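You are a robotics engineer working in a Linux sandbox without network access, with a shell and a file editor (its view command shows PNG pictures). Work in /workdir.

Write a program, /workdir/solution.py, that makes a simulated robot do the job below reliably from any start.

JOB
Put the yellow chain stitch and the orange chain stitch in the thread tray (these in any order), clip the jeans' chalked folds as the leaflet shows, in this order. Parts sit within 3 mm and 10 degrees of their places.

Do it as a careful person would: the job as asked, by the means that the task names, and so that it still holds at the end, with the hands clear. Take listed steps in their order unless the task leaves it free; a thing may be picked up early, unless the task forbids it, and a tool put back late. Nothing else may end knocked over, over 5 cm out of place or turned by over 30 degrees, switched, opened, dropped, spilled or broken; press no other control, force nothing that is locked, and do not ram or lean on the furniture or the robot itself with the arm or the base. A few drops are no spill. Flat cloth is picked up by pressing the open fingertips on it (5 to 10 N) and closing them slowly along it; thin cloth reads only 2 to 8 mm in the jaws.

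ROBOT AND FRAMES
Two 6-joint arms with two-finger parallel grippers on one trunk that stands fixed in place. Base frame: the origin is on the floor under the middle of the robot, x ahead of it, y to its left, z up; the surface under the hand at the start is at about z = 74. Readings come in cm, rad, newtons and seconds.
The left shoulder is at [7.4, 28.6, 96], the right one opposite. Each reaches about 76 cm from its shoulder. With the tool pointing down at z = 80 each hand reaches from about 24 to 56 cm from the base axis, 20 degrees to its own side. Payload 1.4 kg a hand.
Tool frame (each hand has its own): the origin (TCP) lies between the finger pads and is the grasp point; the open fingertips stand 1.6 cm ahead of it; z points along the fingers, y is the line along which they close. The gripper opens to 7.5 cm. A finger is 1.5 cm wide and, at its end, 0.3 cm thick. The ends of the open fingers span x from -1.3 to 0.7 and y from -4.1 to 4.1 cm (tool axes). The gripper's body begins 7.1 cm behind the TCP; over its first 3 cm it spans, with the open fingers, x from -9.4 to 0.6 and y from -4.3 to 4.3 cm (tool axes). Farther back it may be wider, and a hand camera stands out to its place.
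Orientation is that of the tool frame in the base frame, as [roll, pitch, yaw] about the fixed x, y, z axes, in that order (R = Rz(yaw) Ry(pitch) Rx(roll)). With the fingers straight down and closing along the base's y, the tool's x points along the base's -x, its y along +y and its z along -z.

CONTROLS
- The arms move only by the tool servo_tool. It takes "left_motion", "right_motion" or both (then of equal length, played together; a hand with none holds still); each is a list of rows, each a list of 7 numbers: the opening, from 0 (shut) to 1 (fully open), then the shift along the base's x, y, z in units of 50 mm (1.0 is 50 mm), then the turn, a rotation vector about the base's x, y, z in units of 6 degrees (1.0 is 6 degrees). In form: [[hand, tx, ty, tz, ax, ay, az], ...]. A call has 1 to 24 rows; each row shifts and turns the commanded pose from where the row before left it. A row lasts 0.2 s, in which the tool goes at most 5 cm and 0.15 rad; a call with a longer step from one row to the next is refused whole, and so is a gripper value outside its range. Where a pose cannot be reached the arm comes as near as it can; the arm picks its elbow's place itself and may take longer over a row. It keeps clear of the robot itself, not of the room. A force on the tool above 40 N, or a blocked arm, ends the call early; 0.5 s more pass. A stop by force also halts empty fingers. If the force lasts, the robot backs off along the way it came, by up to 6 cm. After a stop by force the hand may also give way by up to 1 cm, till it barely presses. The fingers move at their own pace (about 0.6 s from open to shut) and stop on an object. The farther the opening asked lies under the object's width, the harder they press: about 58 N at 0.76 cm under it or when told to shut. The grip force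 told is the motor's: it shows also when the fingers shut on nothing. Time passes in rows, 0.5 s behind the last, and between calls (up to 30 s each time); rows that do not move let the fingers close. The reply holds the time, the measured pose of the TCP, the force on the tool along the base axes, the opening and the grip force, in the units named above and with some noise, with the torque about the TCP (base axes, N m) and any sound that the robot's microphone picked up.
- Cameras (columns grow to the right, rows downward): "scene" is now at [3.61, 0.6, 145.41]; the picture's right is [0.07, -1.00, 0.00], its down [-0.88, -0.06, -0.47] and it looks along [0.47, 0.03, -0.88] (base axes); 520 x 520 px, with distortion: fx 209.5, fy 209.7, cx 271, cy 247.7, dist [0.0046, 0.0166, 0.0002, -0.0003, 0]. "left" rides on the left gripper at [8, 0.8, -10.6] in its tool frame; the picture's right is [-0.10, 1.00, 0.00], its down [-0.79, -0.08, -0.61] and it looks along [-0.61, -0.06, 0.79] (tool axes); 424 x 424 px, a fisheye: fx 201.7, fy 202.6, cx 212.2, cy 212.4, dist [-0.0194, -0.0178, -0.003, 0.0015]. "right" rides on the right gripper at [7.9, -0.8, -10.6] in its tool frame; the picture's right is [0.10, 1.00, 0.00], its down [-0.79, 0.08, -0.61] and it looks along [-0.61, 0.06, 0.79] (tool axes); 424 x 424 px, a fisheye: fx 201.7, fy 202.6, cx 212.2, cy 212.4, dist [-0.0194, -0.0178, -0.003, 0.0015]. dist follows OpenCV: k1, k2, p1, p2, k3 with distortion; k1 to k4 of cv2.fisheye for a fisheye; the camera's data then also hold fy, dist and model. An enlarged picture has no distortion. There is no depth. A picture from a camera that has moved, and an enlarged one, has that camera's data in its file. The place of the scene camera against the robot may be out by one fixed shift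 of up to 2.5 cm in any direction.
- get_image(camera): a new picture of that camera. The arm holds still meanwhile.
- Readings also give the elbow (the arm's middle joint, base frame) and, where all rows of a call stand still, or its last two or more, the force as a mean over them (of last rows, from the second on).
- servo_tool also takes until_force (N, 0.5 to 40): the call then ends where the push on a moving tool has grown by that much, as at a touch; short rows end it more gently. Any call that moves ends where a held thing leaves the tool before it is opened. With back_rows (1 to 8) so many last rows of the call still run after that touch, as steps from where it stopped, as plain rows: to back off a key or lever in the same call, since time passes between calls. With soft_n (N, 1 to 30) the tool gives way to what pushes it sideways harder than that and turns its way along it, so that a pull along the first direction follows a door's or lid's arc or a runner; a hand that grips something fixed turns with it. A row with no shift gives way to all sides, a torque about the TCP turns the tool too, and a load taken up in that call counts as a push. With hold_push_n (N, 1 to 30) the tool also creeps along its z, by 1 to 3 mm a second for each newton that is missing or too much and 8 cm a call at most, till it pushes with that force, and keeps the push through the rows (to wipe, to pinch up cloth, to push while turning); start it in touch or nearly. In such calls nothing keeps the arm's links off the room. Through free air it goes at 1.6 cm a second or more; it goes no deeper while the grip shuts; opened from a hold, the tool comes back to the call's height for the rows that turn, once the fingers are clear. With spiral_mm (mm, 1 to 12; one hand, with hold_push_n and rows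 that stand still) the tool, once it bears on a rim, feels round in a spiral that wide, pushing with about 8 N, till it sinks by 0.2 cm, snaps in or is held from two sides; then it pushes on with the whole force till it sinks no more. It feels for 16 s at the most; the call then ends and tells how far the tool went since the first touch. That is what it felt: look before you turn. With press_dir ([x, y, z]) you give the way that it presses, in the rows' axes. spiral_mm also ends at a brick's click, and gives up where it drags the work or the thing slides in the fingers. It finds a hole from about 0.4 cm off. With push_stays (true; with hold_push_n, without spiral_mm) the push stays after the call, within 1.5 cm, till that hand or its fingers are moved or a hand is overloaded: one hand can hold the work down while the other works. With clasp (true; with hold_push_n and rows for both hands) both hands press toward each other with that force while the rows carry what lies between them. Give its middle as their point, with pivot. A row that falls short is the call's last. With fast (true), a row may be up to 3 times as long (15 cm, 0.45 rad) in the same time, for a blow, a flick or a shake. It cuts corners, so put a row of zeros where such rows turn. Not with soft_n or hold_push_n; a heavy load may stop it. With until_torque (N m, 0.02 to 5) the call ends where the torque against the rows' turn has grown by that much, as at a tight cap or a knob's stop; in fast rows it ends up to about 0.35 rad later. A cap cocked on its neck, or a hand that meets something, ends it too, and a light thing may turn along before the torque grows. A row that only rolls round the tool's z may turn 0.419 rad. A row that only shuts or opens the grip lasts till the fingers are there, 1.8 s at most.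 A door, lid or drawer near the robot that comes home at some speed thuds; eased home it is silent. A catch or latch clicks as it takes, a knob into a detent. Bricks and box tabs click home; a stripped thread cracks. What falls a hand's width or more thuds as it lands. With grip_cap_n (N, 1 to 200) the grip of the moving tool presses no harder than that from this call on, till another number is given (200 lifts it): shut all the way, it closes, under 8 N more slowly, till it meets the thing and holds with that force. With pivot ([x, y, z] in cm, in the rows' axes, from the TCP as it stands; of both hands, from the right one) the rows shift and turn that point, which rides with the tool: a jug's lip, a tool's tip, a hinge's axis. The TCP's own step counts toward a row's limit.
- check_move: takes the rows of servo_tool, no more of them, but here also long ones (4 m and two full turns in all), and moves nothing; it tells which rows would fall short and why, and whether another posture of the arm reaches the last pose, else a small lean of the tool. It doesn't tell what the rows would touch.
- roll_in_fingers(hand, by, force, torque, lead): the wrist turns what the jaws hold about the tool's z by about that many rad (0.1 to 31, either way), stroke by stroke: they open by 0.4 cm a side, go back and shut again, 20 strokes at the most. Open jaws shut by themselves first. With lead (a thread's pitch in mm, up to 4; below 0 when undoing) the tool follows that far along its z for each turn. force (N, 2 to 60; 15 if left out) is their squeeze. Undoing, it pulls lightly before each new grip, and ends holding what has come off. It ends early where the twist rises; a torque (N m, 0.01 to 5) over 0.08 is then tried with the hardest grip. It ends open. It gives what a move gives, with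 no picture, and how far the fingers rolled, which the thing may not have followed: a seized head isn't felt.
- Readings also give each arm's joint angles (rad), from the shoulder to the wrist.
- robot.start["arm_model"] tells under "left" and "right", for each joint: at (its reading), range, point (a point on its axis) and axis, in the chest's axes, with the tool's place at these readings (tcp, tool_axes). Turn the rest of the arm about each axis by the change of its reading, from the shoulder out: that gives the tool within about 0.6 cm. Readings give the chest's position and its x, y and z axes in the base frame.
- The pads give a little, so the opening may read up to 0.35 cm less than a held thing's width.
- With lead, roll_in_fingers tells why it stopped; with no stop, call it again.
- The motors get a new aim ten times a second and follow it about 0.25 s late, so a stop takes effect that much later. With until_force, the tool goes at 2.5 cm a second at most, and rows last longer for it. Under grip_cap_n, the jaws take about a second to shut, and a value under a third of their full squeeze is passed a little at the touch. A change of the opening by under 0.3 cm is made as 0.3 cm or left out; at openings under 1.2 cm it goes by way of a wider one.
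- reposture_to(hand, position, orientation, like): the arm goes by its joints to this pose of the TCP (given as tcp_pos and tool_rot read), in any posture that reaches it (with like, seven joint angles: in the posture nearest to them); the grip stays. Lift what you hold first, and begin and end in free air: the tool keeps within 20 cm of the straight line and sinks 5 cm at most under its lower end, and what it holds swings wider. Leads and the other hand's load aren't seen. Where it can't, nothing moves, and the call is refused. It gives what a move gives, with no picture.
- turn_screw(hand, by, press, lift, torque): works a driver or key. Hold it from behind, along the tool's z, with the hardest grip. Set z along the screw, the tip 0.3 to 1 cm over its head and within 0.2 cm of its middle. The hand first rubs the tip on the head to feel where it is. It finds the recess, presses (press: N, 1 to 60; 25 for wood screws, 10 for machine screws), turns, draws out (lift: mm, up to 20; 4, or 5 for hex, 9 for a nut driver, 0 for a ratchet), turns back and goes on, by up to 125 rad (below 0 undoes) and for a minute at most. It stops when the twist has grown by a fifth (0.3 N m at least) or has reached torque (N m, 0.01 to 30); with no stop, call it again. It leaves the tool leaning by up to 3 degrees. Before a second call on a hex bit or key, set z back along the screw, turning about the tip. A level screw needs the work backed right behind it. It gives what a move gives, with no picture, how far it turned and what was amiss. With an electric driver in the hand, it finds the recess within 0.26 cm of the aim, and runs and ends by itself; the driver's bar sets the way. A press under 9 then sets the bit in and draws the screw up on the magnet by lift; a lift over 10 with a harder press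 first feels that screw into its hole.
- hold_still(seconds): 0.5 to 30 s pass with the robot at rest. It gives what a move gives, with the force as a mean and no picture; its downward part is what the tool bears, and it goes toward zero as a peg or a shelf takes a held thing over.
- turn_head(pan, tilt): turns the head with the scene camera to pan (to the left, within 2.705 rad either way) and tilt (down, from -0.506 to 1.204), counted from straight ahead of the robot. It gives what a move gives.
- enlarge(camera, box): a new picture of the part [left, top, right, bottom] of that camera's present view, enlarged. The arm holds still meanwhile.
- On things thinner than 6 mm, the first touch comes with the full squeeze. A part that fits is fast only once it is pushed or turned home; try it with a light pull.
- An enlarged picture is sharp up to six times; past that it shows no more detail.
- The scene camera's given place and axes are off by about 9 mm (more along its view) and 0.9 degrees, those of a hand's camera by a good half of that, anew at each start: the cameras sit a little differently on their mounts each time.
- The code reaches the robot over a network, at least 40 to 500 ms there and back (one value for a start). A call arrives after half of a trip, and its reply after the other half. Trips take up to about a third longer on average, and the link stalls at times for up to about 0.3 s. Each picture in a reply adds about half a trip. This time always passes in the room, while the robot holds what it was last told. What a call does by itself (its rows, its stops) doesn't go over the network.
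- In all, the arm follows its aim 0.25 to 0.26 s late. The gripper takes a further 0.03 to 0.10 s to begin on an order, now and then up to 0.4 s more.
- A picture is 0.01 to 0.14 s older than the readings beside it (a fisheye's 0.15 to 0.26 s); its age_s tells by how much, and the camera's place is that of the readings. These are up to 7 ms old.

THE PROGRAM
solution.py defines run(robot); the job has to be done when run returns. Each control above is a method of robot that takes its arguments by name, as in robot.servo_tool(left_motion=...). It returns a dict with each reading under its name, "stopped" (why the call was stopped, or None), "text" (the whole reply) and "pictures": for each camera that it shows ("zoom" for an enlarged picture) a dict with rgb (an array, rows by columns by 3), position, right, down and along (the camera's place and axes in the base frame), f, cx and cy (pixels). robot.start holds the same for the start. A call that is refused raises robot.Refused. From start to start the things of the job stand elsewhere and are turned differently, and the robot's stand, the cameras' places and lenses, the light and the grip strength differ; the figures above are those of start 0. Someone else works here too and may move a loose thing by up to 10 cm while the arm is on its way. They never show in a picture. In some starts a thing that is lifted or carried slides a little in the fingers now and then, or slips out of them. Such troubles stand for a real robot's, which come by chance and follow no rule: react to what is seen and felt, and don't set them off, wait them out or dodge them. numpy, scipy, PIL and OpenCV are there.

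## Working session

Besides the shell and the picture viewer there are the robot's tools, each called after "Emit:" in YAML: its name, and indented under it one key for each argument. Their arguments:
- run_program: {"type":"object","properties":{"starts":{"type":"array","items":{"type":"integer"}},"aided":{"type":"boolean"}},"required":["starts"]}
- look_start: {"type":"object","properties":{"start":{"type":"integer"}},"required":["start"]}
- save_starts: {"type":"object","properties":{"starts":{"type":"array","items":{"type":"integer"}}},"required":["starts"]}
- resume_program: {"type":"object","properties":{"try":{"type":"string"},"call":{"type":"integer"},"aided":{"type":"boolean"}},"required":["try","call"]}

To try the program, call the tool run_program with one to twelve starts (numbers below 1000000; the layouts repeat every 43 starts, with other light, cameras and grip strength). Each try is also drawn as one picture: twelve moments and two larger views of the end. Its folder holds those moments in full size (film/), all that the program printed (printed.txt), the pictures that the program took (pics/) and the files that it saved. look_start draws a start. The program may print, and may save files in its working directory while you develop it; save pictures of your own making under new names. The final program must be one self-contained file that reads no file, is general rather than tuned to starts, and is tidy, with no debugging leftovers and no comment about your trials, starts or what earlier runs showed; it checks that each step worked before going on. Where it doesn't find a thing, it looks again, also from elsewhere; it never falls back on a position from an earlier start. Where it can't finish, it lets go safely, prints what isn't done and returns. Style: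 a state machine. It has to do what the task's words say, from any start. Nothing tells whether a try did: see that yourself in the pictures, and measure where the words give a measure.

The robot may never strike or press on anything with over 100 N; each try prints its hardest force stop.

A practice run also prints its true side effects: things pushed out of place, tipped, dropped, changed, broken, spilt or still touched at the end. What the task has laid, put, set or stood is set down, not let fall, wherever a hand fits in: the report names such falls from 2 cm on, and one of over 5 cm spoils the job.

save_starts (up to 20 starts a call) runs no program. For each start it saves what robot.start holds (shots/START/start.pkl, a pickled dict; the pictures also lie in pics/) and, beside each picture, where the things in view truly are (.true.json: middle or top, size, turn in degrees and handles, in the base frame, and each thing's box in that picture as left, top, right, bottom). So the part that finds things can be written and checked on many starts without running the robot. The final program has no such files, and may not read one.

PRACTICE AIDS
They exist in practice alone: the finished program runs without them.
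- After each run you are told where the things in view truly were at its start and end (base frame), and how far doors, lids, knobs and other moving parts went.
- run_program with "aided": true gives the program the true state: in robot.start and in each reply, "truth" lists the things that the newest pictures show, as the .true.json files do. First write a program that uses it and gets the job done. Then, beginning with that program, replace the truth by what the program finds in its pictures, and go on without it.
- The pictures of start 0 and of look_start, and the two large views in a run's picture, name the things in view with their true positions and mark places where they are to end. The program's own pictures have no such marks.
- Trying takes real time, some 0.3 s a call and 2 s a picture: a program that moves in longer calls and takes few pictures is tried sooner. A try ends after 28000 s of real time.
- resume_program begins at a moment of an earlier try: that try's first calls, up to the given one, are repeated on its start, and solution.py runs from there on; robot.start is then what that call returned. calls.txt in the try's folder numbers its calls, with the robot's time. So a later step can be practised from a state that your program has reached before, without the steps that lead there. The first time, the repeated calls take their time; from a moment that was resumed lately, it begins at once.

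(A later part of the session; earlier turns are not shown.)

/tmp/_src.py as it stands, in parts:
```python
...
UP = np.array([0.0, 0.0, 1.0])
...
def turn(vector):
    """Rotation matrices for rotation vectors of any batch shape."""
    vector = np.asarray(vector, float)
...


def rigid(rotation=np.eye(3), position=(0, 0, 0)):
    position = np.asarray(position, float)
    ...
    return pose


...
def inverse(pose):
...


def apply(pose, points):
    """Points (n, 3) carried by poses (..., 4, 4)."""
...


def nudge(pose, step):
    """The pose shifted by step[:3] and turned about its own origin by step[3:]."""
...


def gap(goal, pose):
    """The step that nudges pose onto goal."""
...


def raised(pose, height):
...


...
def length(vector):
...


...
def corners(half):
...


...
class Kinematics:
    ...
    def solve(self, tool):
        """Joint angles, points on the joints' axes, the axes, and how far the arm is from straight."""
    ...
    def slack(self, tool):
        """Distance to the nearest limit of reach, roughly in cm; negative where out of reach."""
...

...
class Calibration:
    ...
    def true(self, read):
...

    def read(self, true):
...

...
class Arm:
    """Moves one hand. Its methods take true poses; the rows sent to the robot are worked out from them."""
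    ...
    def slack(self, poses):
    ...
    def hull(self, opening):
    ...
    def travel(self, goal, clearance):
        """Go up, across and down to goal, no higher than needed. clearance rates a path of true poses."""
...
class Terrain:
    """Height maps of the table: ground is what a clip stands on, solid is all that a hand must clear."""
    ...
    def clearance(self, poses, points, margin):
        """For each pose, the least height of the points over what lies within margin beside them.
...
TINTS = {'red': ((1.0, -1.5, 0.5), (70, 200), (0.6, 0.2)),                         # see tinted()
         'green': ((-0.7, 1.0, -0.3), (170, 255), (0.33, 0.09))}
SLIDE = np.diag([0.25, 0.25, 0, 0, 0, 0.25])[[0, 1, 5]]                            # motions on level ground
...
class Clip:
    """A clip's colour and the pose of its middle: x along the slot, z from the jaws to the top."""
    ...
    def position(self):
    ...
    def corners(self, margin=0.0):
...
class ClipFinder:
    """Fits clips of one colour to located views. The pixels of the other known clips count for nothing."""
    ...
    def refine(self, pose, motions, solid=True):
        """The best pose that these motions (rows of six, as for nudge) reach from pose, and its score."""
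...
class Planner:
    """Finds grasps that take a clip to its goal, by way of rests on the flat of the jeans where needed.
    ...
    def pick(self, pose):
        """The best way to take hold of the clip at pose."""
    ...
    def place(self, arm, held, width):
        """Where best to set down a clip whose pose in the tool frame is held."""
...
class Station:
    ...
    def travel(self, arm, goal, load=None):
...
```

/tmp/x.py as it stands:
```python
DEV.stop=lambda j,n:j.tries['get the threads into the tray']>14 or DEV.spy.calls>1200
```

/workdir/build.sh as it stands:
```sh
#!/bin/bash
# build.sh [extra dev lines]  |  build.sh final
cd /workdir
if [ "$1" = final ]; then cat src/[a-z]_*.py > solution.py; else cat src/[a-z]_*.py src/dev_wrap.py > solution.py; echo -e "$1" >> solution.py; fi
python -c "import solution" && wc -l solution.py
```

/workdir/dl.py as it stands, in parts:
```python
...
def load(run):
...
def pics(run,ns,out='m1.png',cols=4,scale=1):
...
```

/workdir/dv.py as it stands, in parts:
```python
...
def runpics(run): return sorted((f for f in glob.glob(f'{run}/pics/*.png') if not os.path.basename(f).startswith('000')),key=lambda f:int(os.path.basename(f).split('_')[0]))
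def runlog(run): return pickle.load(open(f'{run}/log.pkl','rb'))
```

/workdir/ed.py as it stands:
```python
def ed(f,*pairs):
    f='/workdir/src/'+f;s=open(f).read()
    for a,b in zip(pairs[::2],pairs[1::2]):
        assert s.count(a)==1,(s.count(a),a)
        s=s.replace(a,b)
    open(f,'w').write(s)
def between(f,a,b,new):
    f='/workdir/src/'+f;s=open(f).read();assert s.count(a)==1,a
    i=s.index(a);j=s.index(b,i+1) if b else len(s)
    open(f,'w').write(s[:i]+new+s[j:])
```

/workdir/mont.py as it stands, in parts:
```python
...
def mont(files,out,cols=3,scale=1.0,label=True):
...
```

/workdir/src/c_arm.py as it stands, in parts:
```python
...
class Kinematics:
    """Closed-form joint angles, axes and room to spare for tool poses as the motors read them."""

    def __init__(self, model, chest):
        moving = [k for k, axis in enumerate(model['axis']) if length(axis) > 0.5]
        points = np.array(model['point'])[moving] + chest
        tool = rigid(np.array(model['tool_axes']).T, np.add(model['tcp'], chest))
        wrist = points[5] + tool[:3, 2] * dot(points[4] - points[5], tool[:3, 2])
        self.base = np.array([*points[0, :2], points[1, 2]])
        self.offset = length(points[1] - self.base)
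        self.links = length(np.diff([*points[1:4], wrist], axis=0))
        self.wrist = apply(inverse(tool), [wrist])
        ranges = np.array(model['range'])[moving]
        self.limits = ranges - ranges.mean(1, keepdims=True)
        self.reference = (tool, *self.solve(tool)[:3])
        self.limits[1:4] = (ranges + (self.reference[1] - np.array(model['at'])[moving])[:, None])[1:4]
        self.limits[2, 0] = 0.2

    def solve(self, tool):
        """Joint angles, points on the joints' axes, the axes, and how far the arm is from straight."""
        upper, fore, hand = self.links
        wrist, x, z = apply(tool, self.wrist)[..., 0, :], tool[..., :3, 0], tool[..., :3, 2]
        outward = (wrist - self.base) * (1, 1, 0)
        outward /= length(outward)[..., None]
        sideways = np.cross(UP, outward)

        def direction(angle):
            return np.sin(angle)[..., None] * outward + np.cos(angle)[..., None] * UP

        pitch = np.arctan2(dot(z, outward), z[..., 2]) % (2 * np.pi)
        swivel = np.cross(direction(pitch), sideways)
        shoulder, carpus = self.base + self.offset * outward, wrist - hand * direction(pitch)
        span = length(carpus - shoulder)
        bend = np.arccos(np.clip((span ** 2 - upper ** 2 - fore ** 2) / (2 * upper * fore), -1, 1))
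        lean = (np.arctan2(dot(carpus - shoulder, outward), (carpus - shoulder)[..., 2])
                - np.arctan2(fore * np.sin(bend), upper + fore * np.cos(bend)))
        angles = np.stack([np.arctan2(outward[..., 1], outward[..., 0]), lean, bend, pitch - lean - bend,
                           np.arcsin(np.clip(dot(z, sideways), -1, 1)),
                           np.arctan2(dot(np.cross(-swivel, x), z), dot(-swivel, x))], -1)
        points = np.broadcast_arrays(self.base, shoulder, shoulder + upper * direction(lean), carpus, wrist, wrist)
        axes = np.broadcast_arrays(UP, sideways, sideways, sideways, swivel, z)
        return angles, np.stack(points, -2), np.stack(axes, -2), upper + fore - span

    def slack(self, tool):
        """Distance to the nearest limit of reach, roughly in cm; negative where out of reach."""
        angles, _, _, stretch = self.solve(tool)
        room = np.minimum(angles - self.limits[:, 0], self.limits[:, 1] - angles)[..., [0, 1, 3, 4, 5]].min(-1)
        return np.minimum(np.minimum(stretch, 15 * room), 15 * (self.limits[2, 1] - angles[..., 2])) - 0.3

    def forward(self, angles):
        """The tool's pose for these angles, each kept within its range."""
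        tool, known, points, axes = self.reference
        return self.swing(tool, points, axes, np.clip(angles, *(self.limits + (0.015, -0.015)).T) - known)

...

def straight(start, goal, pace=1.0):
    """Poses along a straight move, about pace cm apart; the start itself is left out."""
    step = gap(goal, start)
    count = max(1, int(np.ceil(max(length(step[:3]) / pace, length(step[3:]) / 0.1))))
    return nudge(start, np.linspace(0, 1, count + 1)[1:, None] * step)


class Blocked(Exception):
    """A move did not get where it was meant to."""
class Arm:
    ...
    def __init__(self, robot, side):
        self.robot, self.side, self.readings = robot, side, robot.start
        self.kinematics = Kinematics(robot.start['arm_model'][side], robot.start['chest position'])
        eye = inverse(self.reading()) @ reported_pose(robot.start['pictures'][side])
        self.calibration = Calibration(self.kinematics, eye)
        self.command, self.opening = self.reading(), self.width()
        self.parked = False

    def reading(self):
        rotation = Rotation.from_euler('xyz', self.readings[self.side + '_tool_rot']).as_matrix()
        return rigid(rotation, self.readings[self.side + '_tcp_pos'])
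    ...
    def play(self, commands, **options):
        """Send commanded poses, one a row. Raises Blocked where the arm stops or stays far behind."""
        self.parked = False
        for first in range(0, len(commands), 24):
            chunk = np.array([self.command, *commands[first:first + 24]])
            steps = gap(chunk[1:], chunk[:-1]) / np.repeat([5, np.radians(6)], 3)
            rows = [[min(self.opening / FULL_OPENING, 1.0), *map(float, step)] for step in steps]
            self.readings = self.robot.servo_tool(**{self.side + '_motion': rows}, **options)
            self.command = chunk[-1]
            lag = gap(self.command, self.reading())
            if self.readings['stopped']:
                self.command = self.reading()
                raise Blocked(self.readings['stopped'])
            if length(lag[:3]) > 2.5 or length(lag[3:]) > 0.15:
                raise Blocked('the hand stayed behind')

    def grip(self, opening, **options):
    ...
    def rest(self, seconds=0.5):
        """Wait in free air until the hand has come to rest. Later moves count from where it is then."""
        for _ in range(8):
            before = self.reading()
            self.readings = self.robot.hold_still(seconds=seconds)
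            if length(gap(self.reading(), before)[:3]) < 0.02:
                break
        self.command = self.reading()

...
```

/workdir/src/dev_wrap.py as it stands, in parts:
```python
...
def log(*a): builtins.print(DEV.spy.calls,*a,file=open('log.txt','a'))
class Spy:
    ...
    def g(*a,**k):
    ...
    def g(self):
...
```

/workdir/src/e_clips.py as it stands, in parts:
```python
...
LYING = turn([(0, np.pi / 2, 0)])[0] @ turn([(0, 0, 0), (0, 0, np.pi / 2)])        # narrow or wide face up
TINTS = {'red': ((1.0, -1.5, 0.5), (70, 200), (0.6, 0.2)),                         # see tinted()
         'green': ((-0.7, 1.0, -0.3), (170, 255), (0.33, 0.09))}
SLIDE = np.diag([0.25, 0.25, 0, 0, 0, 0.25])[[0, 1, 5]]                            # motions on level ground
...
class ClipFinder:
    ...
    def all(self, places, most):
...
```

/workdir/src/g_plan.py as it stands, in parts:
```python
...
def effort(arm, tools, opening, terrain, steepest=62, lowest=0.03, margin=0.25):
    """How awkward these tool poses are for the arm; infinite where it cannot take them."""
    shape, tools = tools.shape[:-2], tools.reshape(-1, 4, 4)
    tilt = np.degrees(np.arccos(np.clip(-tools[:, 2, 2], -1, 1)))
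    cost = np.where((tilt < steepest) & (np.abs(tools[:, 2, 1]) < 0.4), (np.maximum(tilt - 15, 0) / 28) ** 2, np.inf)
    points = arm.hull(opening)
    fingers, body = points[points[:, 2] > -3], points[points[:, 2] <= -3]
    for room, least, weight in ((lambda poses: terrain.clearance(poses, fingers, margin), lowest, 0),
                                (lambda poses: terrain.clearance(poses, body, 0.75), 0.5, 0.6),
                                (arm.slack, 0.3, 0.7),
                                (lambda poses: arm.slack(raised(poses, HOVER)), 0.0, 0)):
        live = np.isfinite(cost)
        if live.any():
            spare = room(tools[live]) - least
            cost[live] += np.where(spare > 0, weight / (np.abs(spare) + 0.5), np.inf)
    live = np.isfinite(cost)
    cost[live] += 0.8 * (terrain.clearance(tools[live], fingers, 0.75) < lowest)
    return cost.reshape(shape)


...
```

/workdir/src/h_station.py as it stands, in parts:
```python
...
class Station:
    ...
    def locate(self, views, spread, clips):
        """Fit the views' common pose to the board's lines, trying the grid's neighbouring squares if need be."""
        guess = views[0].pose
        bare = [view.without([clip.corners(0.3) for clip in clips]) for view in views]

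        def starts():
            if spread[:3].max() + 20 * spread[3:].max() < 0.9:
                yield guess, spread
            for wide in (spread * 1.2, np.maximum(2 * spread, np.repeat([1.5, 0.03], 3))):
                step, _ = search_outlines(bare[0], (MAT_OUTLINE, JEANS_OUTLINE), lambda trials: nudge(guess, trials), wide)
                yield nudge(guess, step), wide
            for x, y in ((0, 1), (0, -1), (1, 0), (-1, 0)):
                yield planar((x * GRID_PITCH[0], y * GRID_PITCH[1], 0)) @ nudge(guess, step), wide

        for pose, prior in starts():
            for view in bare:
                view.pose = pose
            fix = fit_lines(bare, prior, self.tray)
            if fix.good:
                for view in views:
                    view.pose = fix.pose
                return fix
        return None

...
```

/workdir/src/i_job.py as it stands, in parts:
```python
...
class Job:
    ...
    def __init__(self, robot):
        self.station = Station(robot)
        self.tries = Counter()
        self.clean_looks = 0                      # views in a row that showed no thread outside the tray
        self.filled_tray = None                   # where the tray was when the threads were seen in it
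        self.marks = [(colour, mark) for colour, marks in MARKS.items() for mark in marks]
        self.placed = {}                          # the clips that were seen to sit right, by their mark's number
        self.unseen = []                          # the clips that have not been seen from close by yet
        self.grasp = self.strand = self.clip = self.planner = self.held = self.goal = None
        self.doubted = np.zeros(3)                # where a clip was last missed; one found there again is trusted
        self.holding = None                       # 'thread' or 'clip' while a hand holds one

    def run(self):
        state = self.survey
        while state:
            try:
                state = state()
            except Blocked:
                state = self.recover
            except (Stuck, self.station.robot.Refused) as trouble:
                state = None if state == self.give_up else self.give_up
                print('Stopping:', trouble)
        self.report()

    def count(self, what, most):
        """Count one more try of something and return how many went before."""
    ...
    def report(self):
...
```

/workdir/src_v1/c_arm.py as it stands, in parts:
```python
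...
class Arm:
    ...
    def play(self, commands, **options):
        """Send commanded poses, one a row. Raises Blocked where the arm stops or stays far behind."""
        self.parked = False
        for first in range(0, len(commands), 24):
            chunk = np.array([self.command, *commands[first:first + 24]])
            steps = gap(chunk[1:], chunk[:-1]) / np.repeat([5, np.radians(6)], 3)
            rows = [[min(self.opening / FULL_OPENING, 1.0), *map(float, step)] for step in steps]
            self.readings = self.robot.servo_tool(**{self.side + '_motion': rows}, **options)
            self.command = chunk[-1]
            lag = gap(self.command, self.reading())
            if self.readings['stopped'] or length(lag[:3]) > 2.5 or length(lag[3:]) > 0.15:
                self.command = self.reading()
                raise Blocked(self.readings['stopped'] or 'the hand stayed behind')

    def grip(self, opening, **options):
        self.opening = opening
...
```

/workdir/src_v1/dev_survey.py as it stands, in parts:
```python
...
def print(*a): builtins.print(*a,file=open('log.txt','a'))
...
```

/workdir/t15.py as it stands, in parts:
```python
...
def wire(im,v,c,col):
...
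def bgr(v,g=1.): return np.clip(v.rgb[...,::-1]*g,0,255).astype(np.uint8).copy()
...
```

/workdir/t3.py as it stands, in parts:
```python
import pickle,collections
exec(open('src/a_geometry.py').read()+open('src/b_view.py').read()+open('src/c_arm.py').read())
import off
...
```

```bash
cd /workdir && cat > fake.py <<'E'
from dl import *
st=pickle.load(open('shots/0/start.pkl','rb'))
class R:
    start=st
def fake_arm(LOG,side,call):
    e=[e for e in LOG if e['call']<=call and e.get('side')==side and 'cal' in e][-1]
    a=Arm(R,side);c=a.calibration;c.values,c.stand=e['cal'];c.nominal_eye=nudge(e['eye'],np.zeros(6));c.values=c.values.copy();c.values[18:]=0
    a.command=e['read'];a.sent=[];a.play=lambda cm,**k:a.sent.append(np.array(cm))
    return a,e
def tdesc(T): return '%s h%.0f t%.0f'%(T[:3,3],np.degrees(np.arctan2(-T[1,0],-T[0,0])),np.degrees(np.arcsin(-T[2,0])))
E
cat > t33.py <<'E'
from fake import *
LOG=runlog('runs/023_start44')
L,e=fake_arm(LOG,'left',380);Rr,_=fake_arm(LOG,'right',380)
clips=[Clip(*c) for c in e['clips']];clip=min(clips,key=lambda c:length(c.position-(-11.5,1,79.5)));others=[c for c in clips if c is not clip]
T=Terrain(e['tray'],others);seat=rigid(turn(UP*np.pi/2),(7.8,12.2,79.5))
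P=Planner((L,Rr),clip,seat,T);g=P.pick(clip.pose);print(g.arm.side,tdesc(g.tool),g.cost)
held=inverse(g.tool)@clip.pose;goal=P.place(L,held,1.1);print(goal,tdesc(goal@inverse(held)))
L.command=L.calibration.read(g.tool);L.opening=0
pts=np.vstack([L.hull(0),apply(held,corners(clip.size/2))])
L.travel(raised(goal@inverse(held),2),lambda p:T.clearance(p,pts,1.).min())
for c in L.sent[0][::2]: print(tdesc(L.calibration.true(c)),np.degrees(L.kinematics.solve(c)[0]).round(0),'%.1f %.1f'%(L.kinematics.slack(c),T.clearance(L.calibration.true(c),pts,1.)))
print(len(L.sent[0]))
E
python t33.py
```

```text
left [-12.05   0.73  80.96] h-150 t-31 3.558089021865434
[[-0.   1.   0.   7.8]
 [-1.  -0.   0.  12.2]
 [ 0.   0.   1.  79.5]
 [ 0.   0.   0.   1. ]] [ 7.8  12.84 81.05] h90 t-30
[-11.96   0.52  82.29] h-149 t-31 [-65.  60.  46.  73.  29.  84.] 3.9 1.2
[-11.78   0.09  84.97] h-149 t-31 [-65.  59.  43.  78.  29.  84.] 3.2 3.9
[-11.6   -0.34  87.65] h-148 t-31 [-65.  58.  38.  83.  29.  84.] 2.5 6.6
[-11.41  -0.78  90.33] h-148 t-31 [-65.  58.  31.  88.  29.  84.] 1.6 9.3
[-11.22  -1.23  93.02] h-148 t-31 [-65.  60.  21.  95.  29.  84.] 0.6 11.9
[-11.12  -1.47  94.38] h-147 t-30 [-65.  63.  12. 101.  29.  84.] -0.1 13.3
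[-11.06  -1.34  94.2 ] h-147 t-30 [-64.  63.  12. 101.  28.  83.] -0.1 13.1
[-10.9   -0.94  93.65] h-144 t-29 [-64.  64.  12. 101.  28.  81.] -0.1 12.6
[-10.67  -0.3   92.61] h-140 t-28 [-63.  65.  12. 101.  27.  78.] -0.1 11.5
[-10.46   0.68  90.13] h-135 t-27 [-62.  67.  12. 101.  25.  73.] -0.1 9.0
[-10.21   1.7   89.2 ] h-128 t-25 [-60.  68.  12. 101.  24.  68.] -0.1 8.0
[-9.93  2.72 89.11] h-119 t-22 [-59.  68.  12. 101.  22.  61.] -0.1 7.9
[-9.7   3.78 88.99] h-110 t-19 [-57.  67.  12. 101.  19.  54.] -0.1 6.7
[-9.53  4.83 88.84] h-100 t-15 [-55.  67.  12. 101.  17.  46.] -0.1 6.5
[-9.42  5.8  88.68] h-89 t-12 [-52.  66.  12. 101.  14.  37.] -0.1 6.4
[-9.34  6.67 88.5 ] h-78 t-8 [-50.  66.  12. 101.  11.  28.] -0.1 6.2
[-9.27  7.38 88.31] h-66 t-5 [-48.  66.  12. 101.   8.  18.] -0.1 6.0
[-9.16  7.94 88.14] h-54 t-2 [-45.  66.  12. 101.   5.   8.] -0.1 5.6
[-8.96  8.36 87.98] h-41 t-1 [-42.  66.  12. 101.   2.  -2.] -0.1 5.5
[-8.63  8.64 87.85] h-28 t-1 [-40.  66.  12. 101.  -1. -12.] -0.1 5.4
[-8.14  8.85 87.74] h-15 t-2 [-37.  66.  12. 101.  -4. -22.] -0.1 5.3
[-7.46  9.02 87.65] h-3 t-4 [-34.  66.  12. 101.  -8. -32.] -0.1 5.1
[-6.61  9.22 87.59] h10 t-7 [-32.  67.  12. 101. -11. -42.] -0.1 6.3
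[-5.6   9.47 87.53] h22 t-11 [-29.  68.  12. 101. -14. -52.] -0.1 6.2
[-4.48  9.82 87.48] h33 t-14 [-27.  68.  12. 101. -17. -61.] -0.1 5.7
[-3.29 10.27 87.42] h45 t-17 [-25.  69.  12. 101. -19. -70.] -0.1 4.9
[-2.1  10.81 87.36] h55 t-20 [-22.  69.  12. 101. -22. -78.] -0.1 1.8
[-0.95 11.43 87.29] h65 t-22 [-21.  70.  12. 101. -24. -85.] -0.1 1.5
[ 0.1  12.08 87.23] h75 t-24 [-19.  70.  12. 101. -26. -91.] -0.1 1.4
[ 1.42 12.56 90.21] h81 t-25 [-17.  67.  12. 101. -28. -97.] -0.1 4.4
[ 2.27 13.1  91.21] h87 t-26 [ -16.   66.   12.  101.  -29. -101.] -0.1 5.6
[ 2.87 13.54 91.79] h91 t-27 [ -15.   66.   12.  101.  -30. -105.] -0.1 6.2
[ 3.24 13.84 92.1 ] h94 t-27 [ -15.   66.   12.  101.  -31. -107.] -0.1 11.0
[ 3.37 13.94 92.21] h95 t-27 [ -15.   66.   12.  101.  -31. -108.] -0.1 11.1
[ 3.99 13.79 90.89] h94 t-28 [ -15.   65.   16.   96.  -31. -108.] 0.2 9.8
[ 5.25 13.47 88.27] h93 t-29 [ -15.   66.   21.   88.  -31. -108.] 0.6 7.2
[ 6.52 13.16 85.66] h91 t-29 [ -15.   68.   23.   81.  -31. -108.] 0.8 3.4
[ 7.8  12.84 83.05] h90 t-30 [ -15.   71.   24.   75.  -31. -108.] 0.8 0.8
76
```

```bash
cd /workdir && awk '$1>=425 && $1<=472' runs/023_start43/log.txt | grep -E "^[0-9]+ " | cut -c1-250; grep -E "look right" runs/023_start43/log.txt | cut -c1-120 | tail -32 | head -24; python -c "
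from dl import *
pics('runs/023_start43',[173,174,176,177,178,179,180,181,182,183,191,193],cols=4,scale=.75)"
```

```text
426 release_clip t=616
427   grip 2.5 -> 2.45 [-7.88 11.67 80.55] h90 t24
428 check_clip t=619
431   look right pics [162, 163] OK pred [ 0.03 -0.02 -0.04 -0.01  0.1   0.13] tries 1
436   overview [164, 165, 166]
436   CHECK green [-7.73 12.33 79.47] S90/0 m0.90 placed 8 TRUE [-7.7 12.3 79.5] yaw 90 tilt 0
436 choose_clip t=630
436   grasp right [ -3.79 -40.46  75.66] h-69 t-36 w 1.3 cost 8.3 cpu 4.2
436 reach_clip t=630
440   look right pics [167, 168] OK pred [-0.08 -0.03 -0.16 -0.08  0.01 -0.09] tries 1
440   hover green [ -4.4  -38.85  74.55] L-68w m0.25 TRUE [ -4.4 -38.9  74.6] yaw 22 tilt 90
440 find_clips t=640
444   overview [169, 170, 171]
444   unseen green [ -4.41 -38.84  74.55] L-64w m0.74 TRUE [ -4.4 -38.9  74.6] yaw 22 tilt 90
444 inspect_clips t=645
448   look right pics [172, 173] OK pred [-0.01  0.02  0.    0.11 -0.01 -0.2 ] tries 1
448   best 1 green [ -4.42 -38.84  74.55] L-70w m0.93 TRUE [ -4.4 -38.9  74.6] yaw 22 tilt 90
448 inspect_clips t=653
448 choose_clip t=653
448   grasp right [ -3.82 -40.46  75.66] h-70 t-36 w 1.3 cost 8.3 cpu 4.2
448 reach_clip t=653
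453   look right pics [174, 175] OK pred [-0.01  0.08 -0.13 -0.06  0.    0.06] tries 1
453   hover green [ -4.39 -38.85  74.55] L-68w m0.17 TRUE [ -4.4 -38.9  74.6] yaw 22 tilt 90
453 grip_clip t=666
455   grip 0 -> 1.23 [ -3.75 -40.61  75.73] h-70 t-36
455 carry_clip t=670
457   goal green [-11.   -6.   79.5] S180/0 m1.00
457 feed_clip t=681
460   look right pics [176, 177] OK pred [ 1.16 -1.33  1.58  2.18 -0.97 -2.06] tries 3
461   held [0.82 0.   1.74] change [-0.01 -0.26  0.19 -1.49  0.07 -0.01] green [-9.2  -7.53 82.93] S177/1 m0.65 TRUE [-10.8  -6.1  80.8] yaw 180 tilt 1
467 carry_clip t=691
468   goal green [-11.   -6.   79.5] S180/0 m1.00
468 feed_clip t=693
471   look right pics [179, 180] FAILED pred [0. 0. 0. 0. 0. 0.] tries 7
472   held [0.84 0.   1.67] change [ 0.   -0.07  0.03 -0.66 -0.01 -0.01] green [-10.74  -5.31  81.51] S-179/2 m0.68 TRUE [-12.3  -3.9  79.5] yaw -177 tilt 1
193   look right pics [78, 79] OK pred [-0.14 -0.29 -0.26 -0.44 -0.18 -0.03] tries 1
202   look right pics [81, 82] OK pred [-0.01 -0.03  0.01  0.06 -0.04 -0.02] tries 1
213   look right pics [84, 85] OK pred [-0.04 -0.01  0.01 -0.09 -0.04  0.04] tries 1
222   look right pics [89, 90] OK pred [-0.03 -0.06  0.03  0.14 -0.12 -0.11] tries 1
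231   look right pics [91, 92] OK pred [ 0.02 -0.07 -0.08 -0.05 -0.2   0.06] tries 1
239   look right pics [94, 95] OK pred [-0.02  0.02  0.   -0.02 -0.03  0.03] tries 1
250   look right pics [97, 98] OK pred [-0.03 -0.02 -0.01 -0.02  0.04 -0.05] tries 1
259   look right pics [102, 103] OK pred [ 0.   -0.02  0.02  0.08  0.02  0.01] tries 1
266   look right pics [104, 105] OK pred [ 0.01  0.04 -0.03 -0.09 -0.06  0.  ] tries 1
274   look right pics [107, 108] OK pred [ 0.01  0.   -0.   -0.03 -0.05 -0.02] tries 1
286   look right pics [110, 111] OK pred [-0.01 -0.04 -0.03  0.01 -0.01  0.05] tries 1
295   look right pics [115, 116] OK pred [ 0.03  0.02 -0.01  0.08  0.11 -0.12] tries 1
302   look right pics [117, 118] OK pred [ 0.02  0.01 -0.03 -0.09 -0.05 -0.04] tries 1
310   look right pics [120, 121] FAILED pred [0. 0. 0. 0. 0. 0.] tries 7
322   look right pics [123, 124] OK pred [-0.02 -0.    0.    0.01  0.04  0.05] tries 1
370   look right pics [141, 142] OK pred [-0.06 -0.08 -0.03  0.13  0.33 -0.18] tries 1
379   look right pics [143, 144] OK pred [-0.13 -0.21 -0.    0.22 -0.09  0.17] tries 1
386   look right pics [146, 147] OK pred [ 0.    0.06  0.01 -0.1  -0.08  0.05] tries 1
395   look right pics [149, 150] OK pred [-0.17 -0.22 -0.07 -0.02  0.02  0.05] tries 1
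405   look right pics [154, 155] OK pred [ 0.03  0.04  0.05 -0.08  0.35  0.03] tries 1
413   look right pics [156, 157] OK pred [-0.01 -0.05 -0.01  0.07 -0.15 -0.02] tries 1
421   look right pics [159, 160] OK pred [-0.03 -0.01  0.    0.05 -0.06 -0.08] tries 1
431   look right pics [162, 163] OK pred [ 0.03 -0.02 -0.04 -0.01  0.1   0.13] tries 1
440   look right pics [167, 168] OK pred [-0.08 -0.03 -0.16 -0.08  0.01 -0.09] tries 1
```

View /workdir/m1.png

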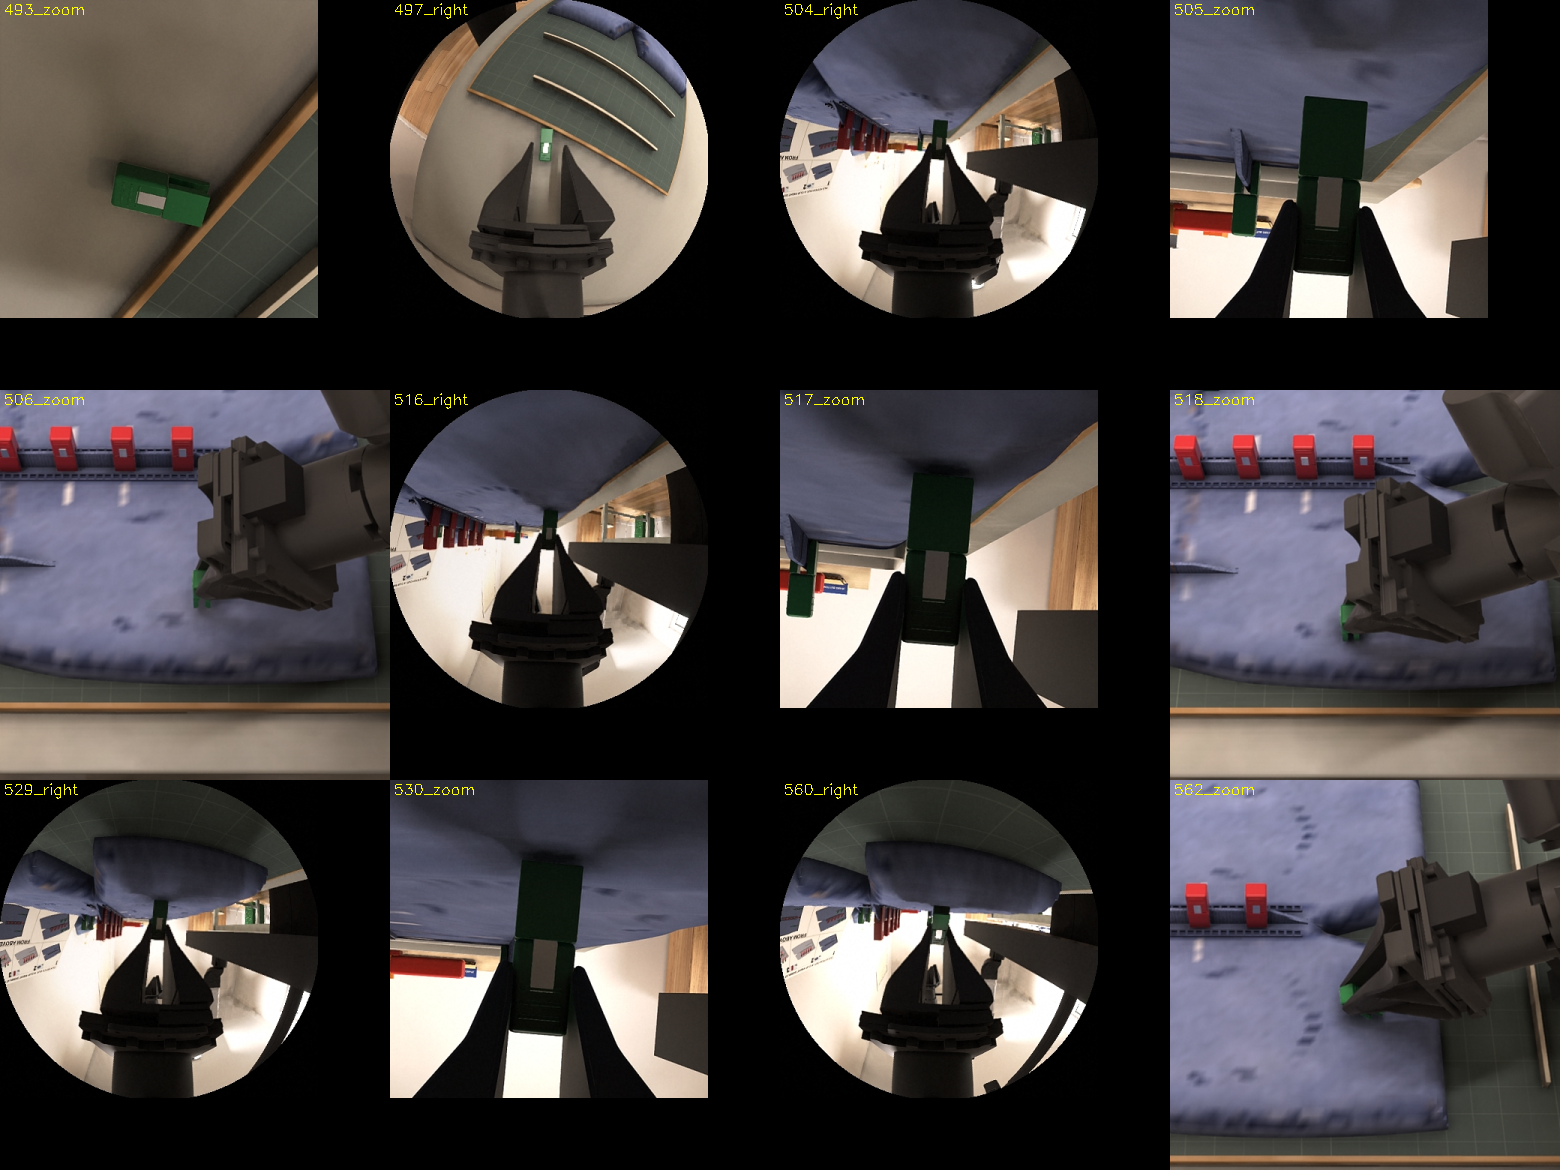

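```bash
cd /workdir && ls runs/023_start43/film; python - <<'E'
from dl import *
F=sorted(glob.glob('runs/023_start43/film/*.png'))
P=runpics('runs/023_start43')
mont([F[-1],F[-2],P[175]],'m1.png',3)
E
sed -n '520,530p' runs/023_start43/calls.txt
```

```text
00_0s.png
01_21s.png
02_62s.png
03_90s.png
04_120s.png
05_176s.png
06_235s.png
07_338s.png
08_422s.png
09_523s.png
10_723s.png
11_785s.png
520 745.2 s servo_tool
521 746.3 s servo_tool
522 747.3 s servo_tool
523 748.3 s servo_tool
524 749.3 s servo_tool
525 750.6 s servo_tool
526 752.4 s servo_tool
527 753.8 s servo_tool
528 755.2 s servo_tool
529 756.7 s servo_tool
530 758.1 s servo_tool
```

View /workdir/m1.png

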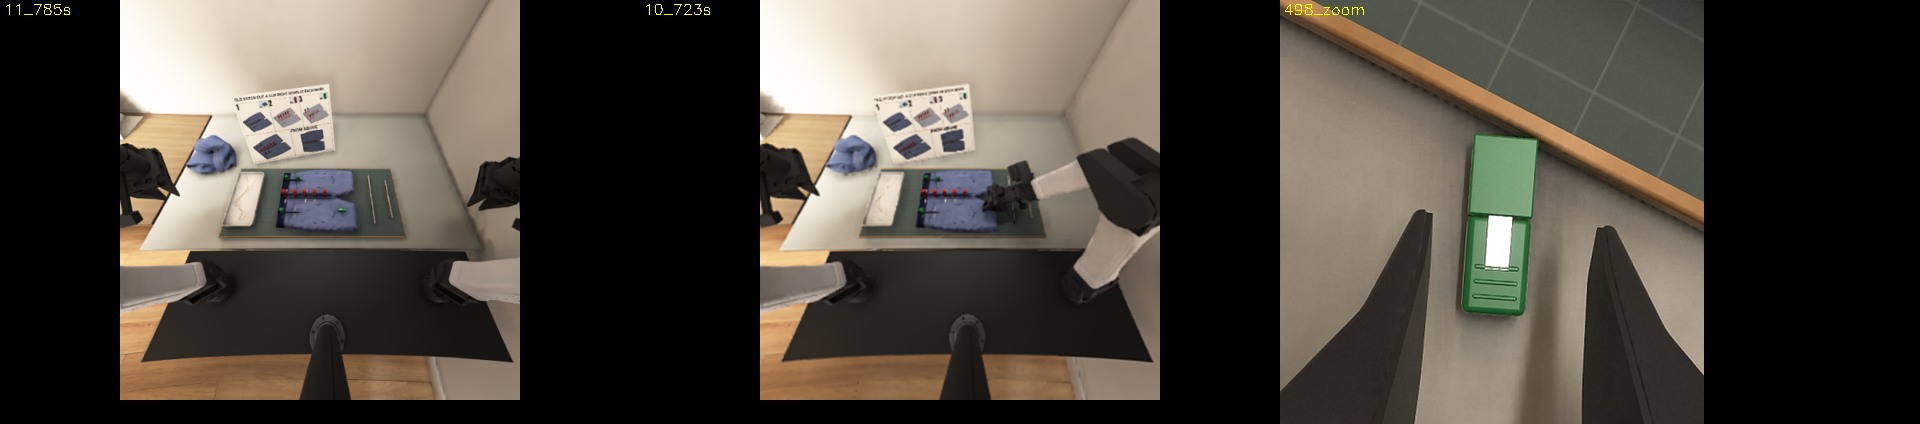

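```bash
cd /workdir && cat > t34.py <<'E'
from t15 import *
LOG,views=load('runs/023_start43')
e=[e for e in LOG if e['call']==453][0];v=views(e)[1]
for p in((165,230),(200,230),(290,205),(250,190)): print(v.rgb[p],np.log(v.rgb[p]+3)@TINTS['green'][0])
clips=[Clip(*c) for c in e['clips']];c=min(clips,key=lambda c:c.position[1])
F=ClipFinder([v],'green',Terrain(e['tray']),[k for k in clips if k is not c])
im=bgr(v);wire(im,v,c,(0,255,255));E=cv2.cvtColor(((F.evidence[0]+1)*127).astype(np.uint8),cv2.COLOR_GRAY2BGR);wire(E,v,c,(0,0,255));mont([im,E],'m1.png')
print(c.pose,F.refine(c.pose,SLIDE)[1].match)
E
python t34.py
```

```text
[123. 162. 122.] 0.27205419540405296
[123. 161. 122.] 0.2659749984741213
[103. 144. 105.] 0.3213858604431156
[40. 95. 50.] 0.7610399246215824
[[  0.94   0.     0.35  -4.42]
 [  0.35   0.    -0.94 -38.84]
 [ -0.     1.     0.    74.55]
 [  0.     0.     0.     1.  ]] 0.17080329351795126
```

View /workdir/m1.png

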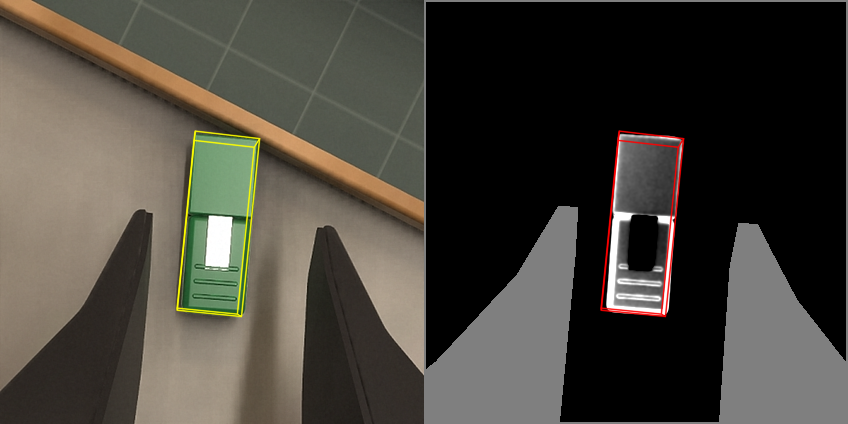

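```bash
cd /workdir && python t31.py runs/023_start* && python - <<'E'
import pickle,numpy as np
P=pickle.load(open('/tmp/px.pkl','rb'));bg=P['bg']
for col,w in(('red',(1,-1.5,.5)),('green',(-.7,1,-.3))):
    t=np.log(bg+3)@w
    print(col,[(a,np.percentile(t[(bg[:,1]>=a)&(bg[:,1]<a+25)],[99,99.8]).round(2).tolist()) for a in range(0,255,25)])
E
```

```text
red [(0, [0.24, 0.39]), (25, [0.23, 0.68]), (50, [0.18, 0.23]), (75, [0.13, 0.17]), (100, [0.12, 0.15]), (125, [0.11, 0.13]), (150, [0.1, 0.12]), (175, [0.1, 0.12]), (200, [0.08, 0.09]), (225, [0.04, 0.05]), (250, [0.01, 0.01])]
green [(0, [0.09, 0.14]), (25, [0.11, 0.13]), (50, [0.13, 0.15]), (75, [0.14, 0.15]), (100, [0.13, 0.14]), (125, [0.13, 0.13]), (150, [0.12, 0.13]), (175, [0.11, 0.12]), (200, [0.09, 0.1]), (225, [0.03, 0.05]), (250, [0.04, 0.04])]
```

View /workdir/m1.png

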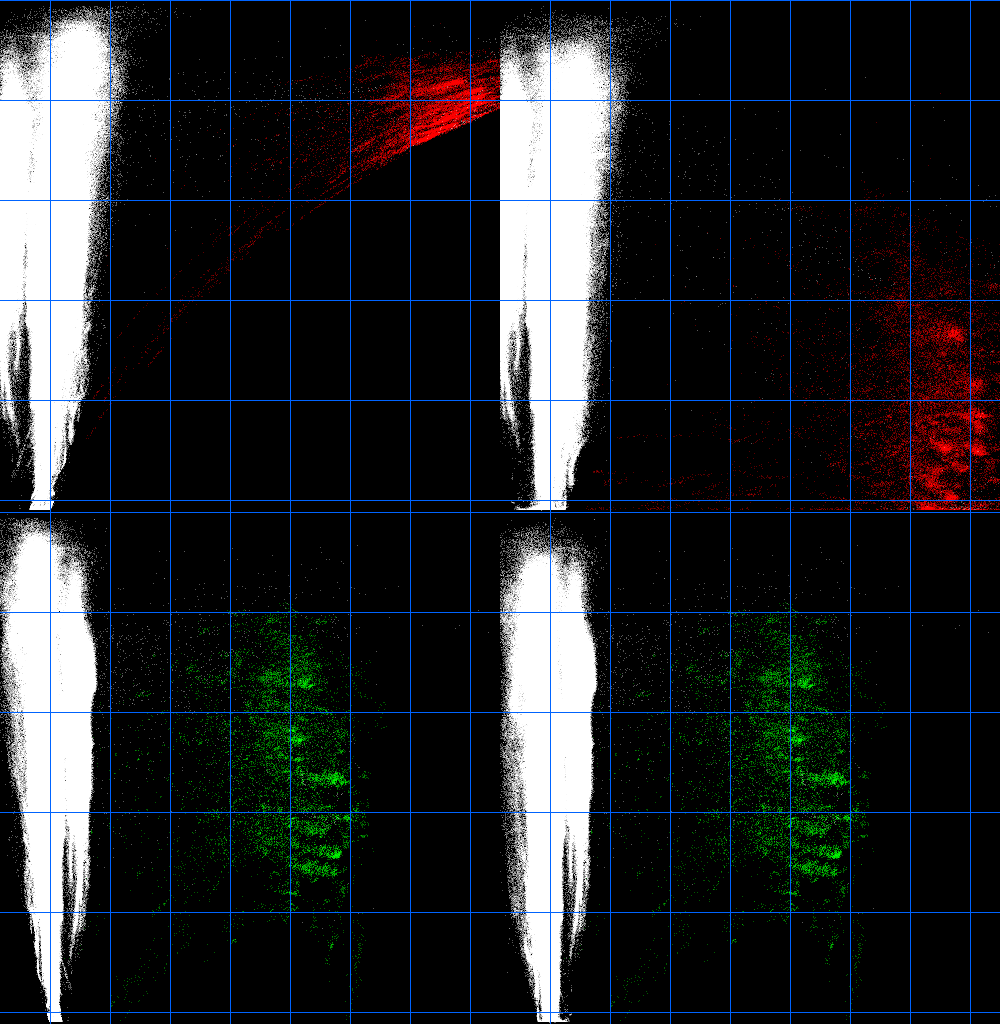

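```bash
cd /workdir && python - <<'E'
from ed import *
ed('e_clips.py',"(70, 200), (0.6, 0.2)),                         # see","(70, 150, 220), (0.6, 0.28, 0.14)),             # see",
"(170, 255), (0.33, 0.09))}","(90, 160, 250), (0.33, 0.2, 0.09))}")
ed('c_arm.py',
'''    """Closed-form joint angles, axes and room to spare for tool poses as the motors read them."""
''','''    """Closed-form joint angles, axes and room to spare for tool poses as the motors read them."""
    LEAST_BEND, JOINT_MARGIN = 0.27, 0.05         # the elbow stays bent, and the joints stay off their stops
''',
"""        self.limits[2, 0] = 0.2
""","""        self.limits += (self.JOINT_MARGIN, -self.JOINT_MARGIN)
        self.limits[2, 0] = self.LEAST_BEND
""",
"and how far the arm is from straight.","and how much farther the arm could stretch.",
"""        bend = np.arccos(np.clip((span ** 2 - upper ** 2 - fore ** 2) / (2 * upper * fore), -1, 1))
""","""        longest = np.sqrt(upper ** 2 + fore ** 2 + 2 * upper * fore * np.cos(self.LEAST_BEND))
        bend = np.arccos(np.maximum((np.minimum(span, longest) ** 2 - upper ** 2 - fore ** 2) / (2 * upper * fore), -1))
""","np.stack(axes, -2), upper + fore - span","np.stack(axes, -2), longest - span",
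"15 * (self.limits[2, 1] - angles[..., 2])) - 0.3","15 * (self.limits[2, 1] - angles[..., 2]))",
"np.clip(angles, *(self.limits + (0.015, -0.015)).T) - known","np.clip(angles, *self.limits.T) - known",
'''def straight(start, goal, pace=1.0):
    """Poses along a straight move, about pace cm apart; the start itself is left out."""''','''def straight(start, goal, pace=1.0, turning_pace=0.1):
    """Poses along a straight move, at most a pace (cm, rad) apart; the start itself is left out."""''',
"length(step[3:]) / 0.1))))","length(step[3:]) / turning_pace))))",
"""        self.parked = False
        for first in range(0, len(commands), 24):
""","""        self.parked = False
        commands = [pose for a, b in zip([self.command, *commands], commands) for pose in straight(a, b, 4.5, 0.14)]
        for first in range(0, len(commands), 24):
""",
"""            if self.readings['stopped']:
                self.command = self.reading()
                raise Blocked(self.readings['stopped'])
            if length(lag[:3]) > 2.5 or length(lag[3:]) > 0.15:
                raise Blocked('the hand stayed behind')
""","""            if self.readings['stopped'] or length(lag[:3]) > 2.5 or length(lag[3:]) > 0.15:
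                reason = self.readings['stopped'] or 'the hand stayed behind'
                self.rest()
                raise Blocked(reason)
""",
'"""Wait in free air until','"""Wait until')
ed('g_plan.py',"(arm.slack, 0.3, 0.7),","(arm.slack, 0.25, 1.5),")
ed('h_station.py',
"""            if fix.good:
                for view in views:""","""            if fix.good and (np.abs(gap(fix.pose, guess)) < 4.5 * spread).all():
                for view in views:""")
E
grep -n "self.reference\b" src/c_arm.py; python t32.py | head -3; python t33.py | awk 'NR<8 || NR%3==0'
```

```text
19:        self.reference = (tool, *self.solve(tool)[:3])
20:        self.limits[1:4] = (ranges + (self.reference[1] - np.array(model['at'])[moving])[:, None])[1:4]
58:        tool, known, points, axes = self.reference
left [[-158.0, 158.0], [-85.0, 115.0], [15.0, 158.0], [-71.0, 99.0], [-85.0, 85.0], [-115.0, 115.0]] [[-148.0, 173.0], [-88.0, 118.0], [0.0, 0.0], [2.0, 175.0], [-88.0, 88.0], [2.0, 178.0], [-118.0, 118.0]] [45. 18.  0. 85. 77. 90. 45.] [-45.  18.  71.  91.   0. -45.]
right [[-158.0, 158.0], [-85.0, 115.0], [15.0, 158.0], [-71.0, 99.0], [-85.0, 85.0], [-115.0, 115.0]] [[-148.0, 173.0], [-88.0, 118.0], [0.0, 0.0], [2.0, 175.0], [-88.0, 88.0], [2.0, 178.0], [-118.0, 118.0]] [17. 15.  0. 90. 76. 90. 17.] [17. 15. 76. 89.  0. 17.]
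52 left [-49.  72.  16.  68. -20.  32.] stretch 0.02648477049726239 slack 0.02648477049726239 gap [ 0. -0. -0.  0. -0. -0.] [ 41.66 -16.74  82.13]
left [-11.73   1.45  81.06] h-60 t30 4.364885314869895
[[ 0.  -1.   0.   7.8]
 [ 1.   0.   0.  12.2]
 [ 0.   0.   1.  79.5]
 [ 0.   0.   0.   1. ]] [ 7.34 12.2  81.15] h-0 t30
[-11.74   1.44  82.55] h-60 t30 [-48.  37.  79.  31.  -7.   9.] 11.2 1.4
[-11.75   1.42  85.53] h-60 t30 [-48.  35.  76.  37.  -7.   9.] 10.3 4.4
[-10.7    1.62  87.09] h-57 t30 [-48.  35.  71.  41.  -6.   7.] 9.2 5.9
[-0.37  5.7  87.49] h-27 t29 [-38.  48.  48.  54.   3. -11.] 3.9 1.7
[ 7.15 11.95 87.35] h-1 t30 [-30.  60.  27.  64.  12. -26.] 0.9 5.0
[ 7.34 12.2  83.15] h0 t30 [-29.  60.  35.  55.  12. -27.] 1.9 0.8
```

```bash
cd /workdir && python - <<'E'
from ed import *
between('i_job.py',"            except Blocked:\n                state = self.recover","        self.report()",
"""            except self.mishaps:
                state = self.recover
            except Stuck as trouble:
                print('Stopping:', trouble)
                state = self.give_up
""")
ed('i_job.py',"        self.tries = Counter()\n","        self.mishaps = (Blocked, robot.Refused, np.linalg.LinAlgError)\n        self.tries = Counter()\n",
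"        except Blocked:\n            print('A hand","        except self.mishaps:\n            print('A hand")
E
cat > summ.py <<'E'
import sys,re,glob
for d in sys.argv[1:]:
    L=[l for l in open(d+'/log.txt') if l[0].isdigit()]
    S=[l.split()[1] for l in L if re.match(r'\d+ [a-z_]+ t=',l)]
    n=lambda s:S.count(s)
    print(d,'thr',n('pinch_thread'),'/',n('find_thread'),'grips',n('grip_clip'),'checks',n('check_clip'),'finds',n('find_clips'),'sweep',n('sweep'),'surv',n('survey'),'letgo',n('let_go'),'rec',n('recover'),'FAILED',sum('FAILED' in l for l in L),'trays',sum(l.split()[1]=='tray' for l in L),L[-1].strip())
    for i,l in enumerate(L):
        if 'EXC' in l or ('hover' in l and 'find_clips' in L[i+1]) or (l.split()[1]=='tray' and int(l.split()[0])>20): print('    ',l.strip()[:130])
E
python summ.py runs/023_start* | grep -v "stayed behind"
```

```text
runs/023_start3 thr 2 / 5 grips 12 checks 12 finds 1 sweep 0 surv 1 letgo 0 rec 0 FAILED 2 trays 1 571 END t=1024 cpu 87
runs/023_start43 thr 2 / 5 grips 9 checks 8 finds 2 sweep 0 surv 1 letgo 20 rec 21 FAILED 6 trays 1 547 END t=785 cpu 67
     440   hover green [ -4.4  -38.85  74.55] L-68w m0.25 TRUE [ -4.4 -38.9  74.6] yaw 22 tilt 90
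     546   EXC Stuck('could not move freely')
runs/023_start44 thr 2 / 5 grips 7 checks 6 finds 1 sweep 0 surv 1 letgo 0 rec 4 FAILED 2 trays 1 394 END t=567 cpu 59
     389   EXC Blocked('stopped in row 6 (left hand): the arm was blocked (hand on something outside); the commanded pose is now the me
     389   EXC Refused('row 1 steps farther than a row can; nothing moved')
runs/023_start45 thr 2 / 5 grips 11 checks 11 finds 1 sweep 0 surv 1 letgo 0 rec 0 FAILED 2 trays 1 535 END t=821 cpu 60
runs/023_start47 thr 2 / 5 grips 12 checks 12 finds 1 sweep 0 surv 1 letgo 0 rec 0 FAILED 0 trays 1 593 END t=925 cpu 83
runs/023_start48 thr 2 / 5 grips 11 checks 11 finds 1 sweep 0 surv 1 letgo 0 rec 0 FAILED 1 trays 1 548 END t=711 cpu 56
runs/023_start49 thr 2 / 5 grips 10 checks 10 finds 1 sweep 0 surv 1 letgo 0 rec 0 FAILED 2 trays 1 492 END t=789 cpu 58
runs/023_start50 thr 2 / 5 grips 11 checks 11 finds 1 sweep 0 surv 1 letgo 0 rec 0 FAILED 0 trays 1 539 END t=882 cpu 82
runs/023_start51 thr 2 / 5 grips 11 checks 11 finds 1 sweep 0 surv 1 letgo 0 rec 0 FAILED 1 trays 1 544 END t=745 cpu 68
runs/023_start52 thr 2 / 5 grips 1 checks 0 finds 1 sweep 0 surv 1 letgo 0 rec 0 FAILED 0 trays 1 154 END t=324 cpu 26
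     152   EXC Refused('row 1 steps farther than a row can; nothing moved')
runs/023_start53 thr 2 / 5 grips 11 checks 11 finds 1 sweep 0 surv 1 letgo 0 rec 0 FAILED 3 trays 1 547 END t=708 cpu 60
runs/023_start54 thr 2 / 5 grips 2 checks 1 finds 1 sweep 0 surv 1 letgo 0 rec 0 FAILED 1 trays 1 185 END t=318 cpu 30
     183   EXC Refused('row 1 steps farther than a row can; nothing moved')
```

```bash
cd /workdir && ./build.sh "$(cat /tmp/x.py)"
```

```text
1799 solution.py
```

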